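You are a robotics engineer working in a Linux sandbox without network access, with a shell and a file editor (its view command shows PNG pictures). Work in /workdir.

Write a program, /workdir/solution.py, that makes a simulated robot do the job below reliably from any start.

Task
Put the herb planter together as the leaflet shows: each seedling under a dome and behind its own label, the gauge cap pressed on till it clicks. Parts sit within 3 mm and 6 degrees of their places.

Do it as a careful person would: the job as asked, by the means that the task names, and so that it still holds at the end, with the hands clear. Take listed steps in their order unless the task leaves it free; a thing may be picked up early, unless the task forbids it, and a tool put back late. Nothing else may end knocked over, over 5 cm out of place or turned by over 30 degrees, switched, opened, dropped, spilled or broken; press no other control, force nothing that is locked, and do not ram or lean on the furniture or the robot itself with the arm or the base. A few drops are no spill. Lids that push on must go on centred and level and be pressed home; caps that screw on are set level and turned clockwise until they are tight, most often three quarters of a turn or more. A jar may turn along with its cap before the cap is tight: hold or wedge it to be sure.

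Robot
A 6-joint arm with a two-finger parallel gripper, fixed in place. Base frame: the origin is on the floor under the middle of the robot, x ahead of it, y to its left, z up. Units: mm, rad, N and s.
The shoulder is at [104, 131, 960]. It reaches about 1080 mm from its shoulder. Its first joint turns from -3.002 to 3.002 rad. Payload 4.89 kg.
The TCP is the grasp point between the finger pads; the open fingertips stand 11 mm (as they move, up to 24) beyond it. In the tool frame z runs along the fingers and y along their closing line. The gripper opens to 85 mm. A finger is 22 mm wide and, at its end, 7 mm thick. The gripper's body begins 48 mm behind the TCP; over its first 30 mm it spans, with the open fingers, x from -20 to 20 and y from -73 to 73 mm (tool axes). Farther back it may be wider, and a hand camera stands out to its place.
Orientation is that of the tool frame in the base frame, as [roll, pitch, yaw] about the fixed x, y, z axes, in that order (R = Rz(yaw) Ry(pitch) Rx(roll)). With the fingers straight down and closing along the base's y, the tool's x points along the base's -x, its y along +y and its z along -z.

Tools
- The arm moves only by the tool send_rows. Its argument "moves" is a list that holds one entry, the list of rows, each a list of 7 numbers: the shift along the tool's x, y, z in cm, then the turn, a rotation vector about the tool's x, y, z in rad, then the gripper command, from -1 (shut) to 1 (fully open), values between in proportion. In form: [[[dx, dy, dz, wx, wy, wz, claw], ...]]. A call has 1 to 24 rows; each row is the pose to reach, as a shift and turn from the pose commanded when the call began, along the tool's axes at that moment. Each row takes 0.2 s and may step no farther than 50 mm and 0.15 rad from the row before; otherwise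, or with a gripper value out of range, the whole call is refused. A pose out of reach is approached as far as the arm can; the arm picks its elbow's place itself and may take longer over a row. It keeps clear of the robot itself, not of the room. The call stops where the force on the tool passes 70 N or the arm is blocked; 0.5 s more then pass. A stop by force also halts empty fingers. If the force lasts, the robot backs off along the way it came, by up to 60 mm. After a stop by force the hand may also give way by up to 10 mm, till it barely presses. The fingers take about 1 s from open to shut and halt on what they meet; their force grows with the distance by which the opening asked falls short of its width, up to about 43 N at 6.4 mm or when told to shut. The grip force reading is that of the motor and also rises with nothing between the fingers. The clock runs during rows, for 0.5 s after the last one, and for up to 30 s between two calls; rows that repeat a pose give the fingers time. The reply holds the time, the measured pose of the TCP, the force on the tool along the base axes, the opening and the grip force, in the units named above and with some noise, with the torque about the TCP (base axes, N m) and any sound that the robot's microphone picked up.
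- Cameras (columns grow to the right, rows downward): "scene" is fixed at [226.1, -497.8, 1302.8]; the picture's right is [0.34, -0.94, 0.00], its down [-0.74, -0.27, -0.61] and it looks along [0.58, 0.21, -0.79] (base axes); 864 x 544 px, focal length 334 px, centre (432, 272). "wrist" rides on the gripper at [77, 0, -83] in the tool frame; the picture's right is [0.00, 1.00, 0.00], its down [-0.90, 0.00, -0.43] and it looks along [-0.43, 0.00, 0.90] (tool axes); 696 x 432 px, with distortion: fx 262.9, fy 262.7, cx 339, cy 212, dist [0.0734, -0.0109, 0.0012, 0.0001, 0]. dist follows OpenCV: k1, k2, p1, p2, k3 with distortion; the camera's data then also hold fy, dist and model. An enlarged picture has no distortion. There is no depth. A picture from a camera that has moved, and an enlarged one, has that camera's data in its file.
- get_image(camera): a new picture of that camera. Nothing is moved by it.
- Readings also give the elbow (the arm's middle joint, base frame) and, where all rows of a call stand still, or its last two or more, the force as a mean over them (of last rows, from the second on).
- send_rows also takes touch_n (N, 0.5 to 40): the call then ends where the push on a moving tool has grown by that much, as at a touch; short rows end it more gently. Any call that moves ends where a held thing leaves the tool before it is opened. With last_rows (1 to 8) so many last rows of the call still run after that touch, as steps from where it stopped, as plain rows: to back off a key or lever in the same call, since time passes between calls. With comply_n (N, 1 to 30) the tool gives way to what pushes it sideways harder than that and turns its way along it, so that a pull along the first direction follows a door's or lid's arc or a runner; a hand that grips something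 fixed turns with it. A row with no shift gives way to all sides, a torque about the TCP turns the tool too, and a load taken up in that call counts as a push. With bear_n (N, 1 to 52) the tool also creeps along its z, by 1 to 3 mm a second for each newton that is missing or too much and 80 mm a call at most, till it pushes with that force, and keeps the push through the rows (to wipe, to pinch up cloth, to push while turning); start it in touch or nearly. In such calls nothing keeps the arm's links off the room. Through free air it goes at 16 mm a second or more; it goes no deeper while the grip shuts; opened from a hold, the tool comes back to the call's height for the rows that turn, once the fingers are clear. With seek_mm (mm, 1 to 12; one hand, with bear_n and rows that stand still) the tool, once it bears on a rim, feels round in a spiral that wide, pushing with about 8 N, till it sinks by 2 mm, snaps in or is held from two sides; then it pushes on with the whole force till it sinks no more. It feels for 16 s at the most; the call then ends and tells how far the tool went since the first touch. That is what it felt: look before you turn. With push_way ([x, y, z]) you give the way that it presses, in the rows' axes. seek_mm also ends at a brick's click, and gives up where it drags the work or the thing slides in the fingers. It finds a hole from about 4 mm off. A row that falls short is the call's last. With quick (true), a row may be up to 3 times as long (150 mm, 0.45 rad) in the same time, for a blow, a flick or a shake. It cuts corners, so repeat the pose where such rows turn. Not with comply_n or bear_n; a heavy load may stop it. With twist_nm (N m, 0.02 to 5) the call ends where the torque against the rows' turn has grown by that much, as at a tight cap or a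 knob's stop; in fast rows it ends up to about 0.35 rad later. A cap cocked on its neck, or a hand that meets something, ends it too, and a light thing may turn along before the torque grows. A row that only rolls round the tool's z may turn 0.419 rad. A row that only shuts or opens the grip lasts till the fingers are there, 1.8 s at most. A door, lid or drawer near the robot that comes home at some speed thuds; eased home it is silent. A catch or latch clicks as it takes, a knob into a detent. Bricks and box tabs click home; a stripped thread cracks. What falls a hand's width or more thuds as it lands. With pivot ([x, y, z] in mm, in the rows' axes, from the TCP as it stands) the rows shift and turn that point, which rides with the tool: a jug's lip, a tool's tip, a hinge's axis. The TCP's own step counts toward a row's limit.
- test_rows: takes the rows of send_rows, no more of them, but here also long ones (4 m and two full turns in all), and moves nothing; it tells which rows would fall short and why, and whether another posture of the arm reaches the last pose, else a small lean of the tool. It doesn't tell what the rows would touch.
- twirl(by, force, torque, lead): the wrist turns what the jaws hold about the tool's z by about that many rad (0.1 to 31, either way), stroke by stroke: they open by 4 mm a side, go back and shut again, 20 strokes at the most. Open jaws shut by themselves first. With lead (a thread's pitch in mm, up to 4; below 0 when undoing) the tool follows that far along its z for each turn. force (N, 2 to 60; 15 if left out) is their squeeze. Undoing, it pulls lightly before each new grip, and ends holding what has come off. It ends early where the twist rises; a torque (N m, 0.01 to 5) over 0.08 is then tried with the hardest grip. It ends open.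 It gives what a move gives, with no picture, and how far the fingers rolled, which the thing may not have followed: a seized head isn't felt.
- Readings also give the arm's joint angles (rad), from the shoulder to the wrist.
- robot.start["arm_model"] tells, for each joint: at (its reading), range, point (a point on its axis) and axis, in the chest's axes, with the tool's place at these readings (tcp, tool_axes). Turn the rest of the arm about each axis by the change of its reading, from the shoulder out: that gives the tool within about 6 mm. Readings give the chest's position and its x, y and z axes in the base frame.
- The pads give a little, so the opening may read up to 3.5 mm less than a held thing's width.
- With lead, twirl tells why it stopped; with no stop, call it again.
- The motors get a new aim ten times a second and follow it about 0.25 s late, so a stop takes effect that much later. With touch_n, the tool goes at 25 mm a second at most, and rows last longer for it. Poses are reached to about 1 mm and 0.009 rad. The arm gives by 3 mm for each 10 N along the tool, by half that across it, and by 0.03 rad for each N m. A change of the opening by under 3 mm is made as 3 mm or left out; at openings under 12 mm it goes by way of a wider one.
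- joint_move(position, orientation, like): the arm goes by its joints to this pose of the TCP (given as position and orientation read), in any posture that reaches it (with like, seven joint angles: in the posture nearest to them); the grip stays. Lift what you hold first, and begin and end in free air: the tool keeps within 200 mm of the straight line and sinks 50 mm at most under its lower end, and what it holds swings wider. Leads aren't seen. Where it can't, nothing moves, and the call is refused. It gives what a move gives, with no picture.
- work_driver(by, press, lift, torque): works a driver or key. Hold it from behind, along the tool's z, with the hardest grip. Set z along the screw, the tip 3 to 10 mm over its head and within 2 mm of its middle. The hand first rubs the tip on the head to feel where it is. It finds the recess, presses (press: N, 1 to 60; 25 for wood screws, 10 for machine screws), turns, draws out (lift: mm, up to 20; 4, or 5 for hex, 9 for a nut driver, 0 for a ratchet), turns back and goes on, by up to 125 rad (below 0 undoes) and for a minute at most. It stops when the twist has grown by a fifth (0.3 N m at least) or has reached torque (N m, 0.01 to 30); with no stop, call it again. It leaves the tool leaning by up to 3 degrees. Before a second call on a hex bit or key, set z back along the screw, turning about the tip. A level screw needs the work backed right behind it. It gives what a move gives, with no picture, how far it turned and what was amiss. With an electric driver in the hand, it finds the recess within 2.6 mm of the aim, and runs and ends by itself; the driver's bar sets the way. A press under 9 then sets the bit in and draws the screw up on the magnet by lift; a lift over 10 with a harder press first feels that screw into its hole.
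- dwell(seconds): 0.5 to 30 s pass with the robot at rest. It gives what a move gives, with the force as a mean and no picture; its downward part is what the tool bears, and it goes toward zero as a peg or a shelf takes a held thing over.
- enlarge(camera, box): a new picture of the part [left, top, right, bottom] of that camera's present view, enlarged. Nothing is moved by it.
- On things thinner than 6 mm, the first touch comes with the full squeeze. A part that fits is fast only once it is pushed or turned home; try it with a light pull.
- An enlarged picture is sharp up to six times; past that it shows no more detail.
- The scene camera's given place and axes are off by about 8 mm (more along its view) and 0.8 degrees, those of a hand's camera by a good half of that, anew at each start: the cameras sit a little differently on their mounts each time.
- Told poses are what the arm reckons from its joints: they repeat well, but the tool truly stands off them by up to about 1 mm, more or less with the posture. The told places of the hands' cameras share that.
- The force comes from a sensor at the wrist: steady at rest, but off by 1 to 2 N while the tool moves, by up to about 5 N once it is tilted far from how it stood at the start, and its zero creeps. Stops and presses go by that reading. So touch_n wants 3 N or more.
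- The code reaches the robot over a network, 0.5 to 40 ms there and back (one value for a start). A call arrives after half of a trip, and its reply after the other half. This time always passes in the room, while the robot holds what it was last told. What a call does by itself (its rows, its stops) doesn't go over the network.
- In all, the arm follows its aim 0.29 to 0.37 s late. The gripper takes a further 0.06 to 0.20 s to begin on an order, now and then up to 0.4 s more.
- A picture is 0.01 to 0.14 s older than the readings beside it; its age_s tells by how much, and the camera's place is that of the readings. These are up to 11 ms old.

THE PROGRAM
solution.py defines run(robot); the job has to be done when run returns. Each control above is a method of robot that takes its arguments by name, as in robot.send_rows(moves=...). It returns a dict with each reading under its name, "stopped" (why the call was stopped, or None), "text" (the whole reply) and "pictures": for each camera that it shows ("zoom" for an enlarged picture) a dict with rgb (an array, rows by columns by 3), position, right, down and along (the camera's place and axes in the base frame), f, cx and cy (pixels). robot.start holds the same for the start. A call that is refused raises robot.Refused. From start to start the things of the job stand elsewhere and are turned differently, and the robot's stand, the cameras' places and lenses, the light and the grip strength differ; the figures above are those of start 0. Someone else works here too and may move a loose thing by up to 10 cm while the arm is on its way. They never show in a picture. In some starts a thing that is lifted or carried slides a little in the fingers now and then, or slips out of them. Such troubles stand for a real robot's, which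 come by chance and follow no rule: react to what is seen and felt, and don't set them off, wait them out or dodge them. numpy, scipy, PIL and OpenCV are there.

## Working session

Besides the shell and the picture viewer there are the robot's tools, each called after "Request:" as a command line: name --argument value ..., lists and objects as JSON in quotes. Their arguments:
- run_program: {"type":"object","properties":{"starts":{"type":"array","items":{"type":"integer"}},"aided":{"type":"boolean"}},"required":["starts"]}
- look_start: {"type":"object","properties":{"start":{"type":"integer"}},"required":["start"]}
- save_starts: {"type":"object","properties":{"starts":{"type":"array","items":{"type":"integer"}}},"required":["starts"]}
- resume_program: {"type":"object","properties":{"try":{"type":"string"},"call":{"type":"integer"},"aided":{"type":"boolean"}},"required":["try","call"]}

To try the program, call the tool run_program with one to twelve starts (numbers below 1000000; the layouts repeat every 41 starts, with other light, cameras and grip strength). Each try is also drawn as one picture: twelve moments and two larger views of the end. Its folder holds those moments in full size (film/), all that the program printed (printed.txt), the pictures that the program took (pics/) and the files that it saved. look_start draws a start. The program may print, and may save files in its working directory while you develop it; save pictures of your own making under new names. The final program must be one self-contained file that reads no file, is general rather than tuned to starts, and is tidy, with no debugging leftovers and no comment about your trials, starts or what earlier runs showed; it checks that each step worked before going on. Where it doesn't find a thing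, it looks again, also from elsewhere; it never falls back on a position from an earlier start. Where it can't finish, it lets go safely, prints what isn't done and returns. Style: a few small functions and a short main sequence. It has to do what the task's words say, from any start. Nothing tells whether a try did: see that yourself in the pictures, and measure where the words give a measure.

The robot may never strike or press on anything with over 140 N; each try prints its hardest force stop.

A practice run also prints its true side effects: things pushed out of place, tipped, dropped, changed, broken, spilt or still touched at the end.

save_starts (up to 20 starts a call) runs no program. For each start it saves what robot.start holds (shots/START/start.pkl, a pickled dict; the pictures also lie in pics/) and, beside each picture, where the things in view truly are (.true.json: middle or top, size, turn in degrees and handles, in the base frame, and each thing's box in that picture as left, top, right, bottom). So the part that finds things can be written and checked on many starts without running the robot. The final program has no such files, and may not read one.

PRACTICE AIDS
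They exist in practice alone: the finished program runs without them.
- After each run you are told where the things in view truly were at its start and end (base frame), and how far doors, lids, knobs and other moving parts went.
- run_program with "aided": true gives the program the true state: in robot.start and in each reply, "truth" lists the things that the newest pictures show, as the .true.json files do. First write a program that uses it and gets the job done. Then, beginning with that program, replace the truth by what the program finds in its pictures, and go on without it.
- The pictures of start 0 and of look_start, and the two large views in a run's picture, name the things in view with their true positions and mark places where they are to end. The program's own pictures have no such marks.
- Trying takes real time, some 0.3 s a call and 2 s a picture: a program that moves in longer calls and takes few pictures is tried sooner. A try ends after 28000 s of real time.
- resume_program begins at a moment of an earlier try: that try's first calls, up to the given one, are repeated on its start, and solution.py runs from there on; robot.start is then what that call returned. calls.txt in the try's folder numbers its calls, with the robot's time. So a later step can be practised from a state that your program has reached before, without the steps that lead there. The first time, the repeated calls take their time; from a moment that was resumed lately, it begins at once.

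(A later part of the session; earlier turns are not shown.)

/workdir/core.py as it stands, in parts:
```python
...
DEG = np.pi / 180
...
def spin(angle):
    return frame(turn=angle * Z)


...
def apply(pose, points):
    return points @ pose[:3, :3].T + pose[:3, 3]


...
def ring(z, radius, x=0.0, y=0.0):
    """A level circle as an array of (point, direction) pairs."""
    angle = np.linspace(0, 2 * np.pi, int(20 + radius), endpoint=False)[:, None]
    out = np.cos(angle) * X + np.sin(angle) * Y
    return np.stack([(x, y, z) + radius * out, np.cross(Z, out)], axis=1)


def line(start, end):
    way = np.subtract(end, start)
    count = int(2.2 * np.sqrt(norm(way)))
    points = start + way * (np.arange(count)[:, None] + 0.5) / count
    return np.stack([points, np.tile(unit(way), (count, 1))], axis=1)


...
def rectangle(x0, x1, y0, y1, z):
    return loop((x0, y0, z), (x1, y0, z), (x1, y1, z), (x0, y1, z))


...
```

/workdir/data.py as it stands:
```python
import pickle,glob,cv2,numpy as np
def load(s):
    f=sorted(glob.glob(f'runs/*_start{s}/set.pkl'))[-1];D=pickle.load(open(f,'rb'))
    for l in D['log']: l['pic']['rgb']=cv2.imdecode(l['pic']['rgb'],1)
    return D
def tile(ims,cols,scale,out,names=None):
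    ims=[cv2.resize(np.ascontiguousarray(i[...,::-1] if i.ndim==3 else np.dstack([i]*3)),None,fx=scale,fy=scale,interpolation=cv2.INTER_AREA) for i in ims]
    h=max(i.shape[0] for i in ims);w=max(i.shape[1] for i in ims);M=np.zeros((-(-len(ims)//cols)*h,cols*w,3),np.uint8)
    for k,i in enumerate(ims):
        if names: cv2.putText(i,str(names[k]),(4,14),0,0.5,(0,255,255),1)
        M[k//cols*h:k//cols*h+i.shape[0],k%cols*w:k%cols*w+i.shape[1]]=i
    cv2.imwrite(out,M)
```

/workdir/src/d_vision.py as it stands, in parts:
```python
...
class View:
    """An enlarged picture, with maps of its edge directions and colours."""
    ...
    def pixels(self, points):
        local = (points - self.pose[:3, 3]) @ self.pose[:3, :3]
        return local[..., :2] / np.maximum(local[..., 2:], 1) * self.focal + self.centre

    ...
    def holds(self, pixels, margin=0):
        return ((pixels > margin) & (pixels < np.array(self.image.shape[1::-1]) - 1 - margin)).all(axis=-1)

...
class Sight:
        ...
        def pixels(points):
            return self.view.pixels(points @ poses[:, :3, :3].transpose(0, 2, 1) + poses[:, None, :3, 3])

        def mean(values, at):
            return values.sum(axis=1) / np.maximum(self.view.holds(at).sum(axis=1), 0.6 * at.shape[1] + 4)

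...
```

View /workdir/tmp/a.png

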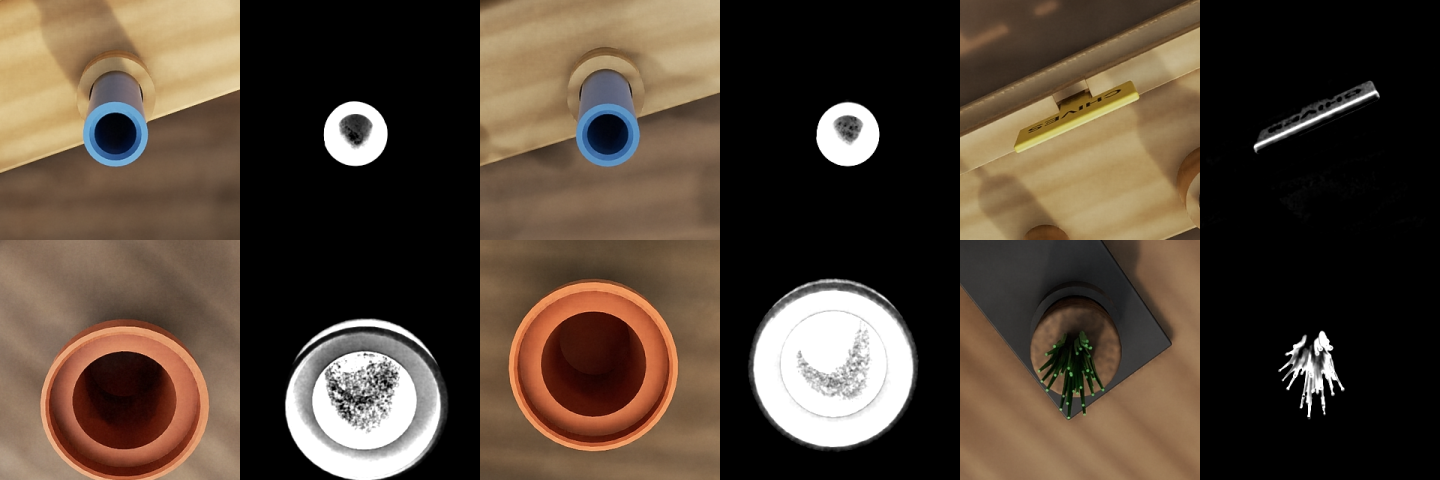

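```bash
cd /workdir && cat > vt6.py <<'E'
from vt import *
C=pickle.load(open('tmp/cal.pkl','rb'))
def hs(c): 
    h=cv2.cvtColor(np.float32([[c]])/255,cv2.COLOR_RGB2HSV)[0,0];return '%3.0f/%.2f'%(h[0],h[1])
for s in C:
    D=load(s);M,(p0,p1)=C[s];L=D['log']
    def col(l,P):
        v=View(l['pic'],M);at=v.pixels(P);at=at[v.holds(at)];return np.median(v.image[at[:,1].astype(int),at[:,0].astype(int)],axis=0)
    cal=[l for l in L if l['name']=='calib'][-1]
    w=col(cal,apply(p1,rectangle(-135,135,-20,45,5)[:,0]));g=w.mean()/w
    out={'table':np.median(cal['pic']['rgb'][:,:40].reshape(-1,3),axis=0),'trough':col(cal,apply(p0,rectangle(-100,100,-20,20,6)[:,0]))}
    for l in L:
        if l['name']=='planter pot': out['pot']=col(l,l['P']+ring(21,21)[:,0]);out['table']=col(l,l['P']+ring(-29,55)[:,0])
        if l['name']=='gauge tube': out['board']=col(l,l['P']+ring(-44,26)[:,0]);out['tube']=col(l,l['P']+ring(44,9)[:,0])
        if l['name']=='chive label':
            a=[t for t in D['truth'] if t['name']=='chive label'][0]['yaw']*DEG;out['yellow']=col(l,l['P']+apply(spin(a),line((-20,0,24),(20,0,24))[:,0]))
    print(s,w,' '.join(k+' '+hs(c)+'>'+hs(c*g) for k,c in out.items()))
E
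python3 vt6.py
```

```text
0 [212.24 216.41 212.55] table  26/0.38> 24/0.38 trough 157/0.12>163/0.11 yellow  53/0.62> 51/0.62 board  30/0.45> 28/0.45 tube 213/0.59>215/0.59 pot  15/0.68> 14/0.68
1 [223.63 223.14 216.57] table  28/0.46> 27/0.44 trough 166/0.11>182/0.12 yellow  55/0.36> 55/0.34 board  49/0.37> 48/0.35 tube 204/0.47>206/0.49 pot  20/0.67> 19/0.66
2 [241.62 251.34 252.88] table  25/0.37> 22/0.40 trough 164/0.16>157/0.13 yellow  48/0.32> 43/0.35 board  41/0.24> 35/0.28 tube 208/0.33>210/0.30 pot  18/0.58> 17/0.60
3 [221.1  220.87 214.63] table  29/0.42> 28/0.40 trough 133/0.20>141/0.20 yellow  52/0.60> 52/0.58 board  37/0.46> 36/0.44 tube 205/0.50>207/0.52 pot  18/0.69> 18/0.68
4 [205.53 205.06 201.68] table  26/0.39> 25/0.37 trough 143/0.14>150/0.14 yellow  52/0.55> 52/0.54 board  35/0.38> 35/0.37 tube 208/0.51>209/0.52 pot  17/0.63> 17/0.63
22 [214.76 219.13 219.47] table  27/0.33> 26/0.35 trough 169/0.09>165/0.07 yellow  54/0.49> 52/0.50 board  35/0.30> 33/0.32 tube 210/0.53>210/0.52 pot  15/0.59> 15/0.60
```

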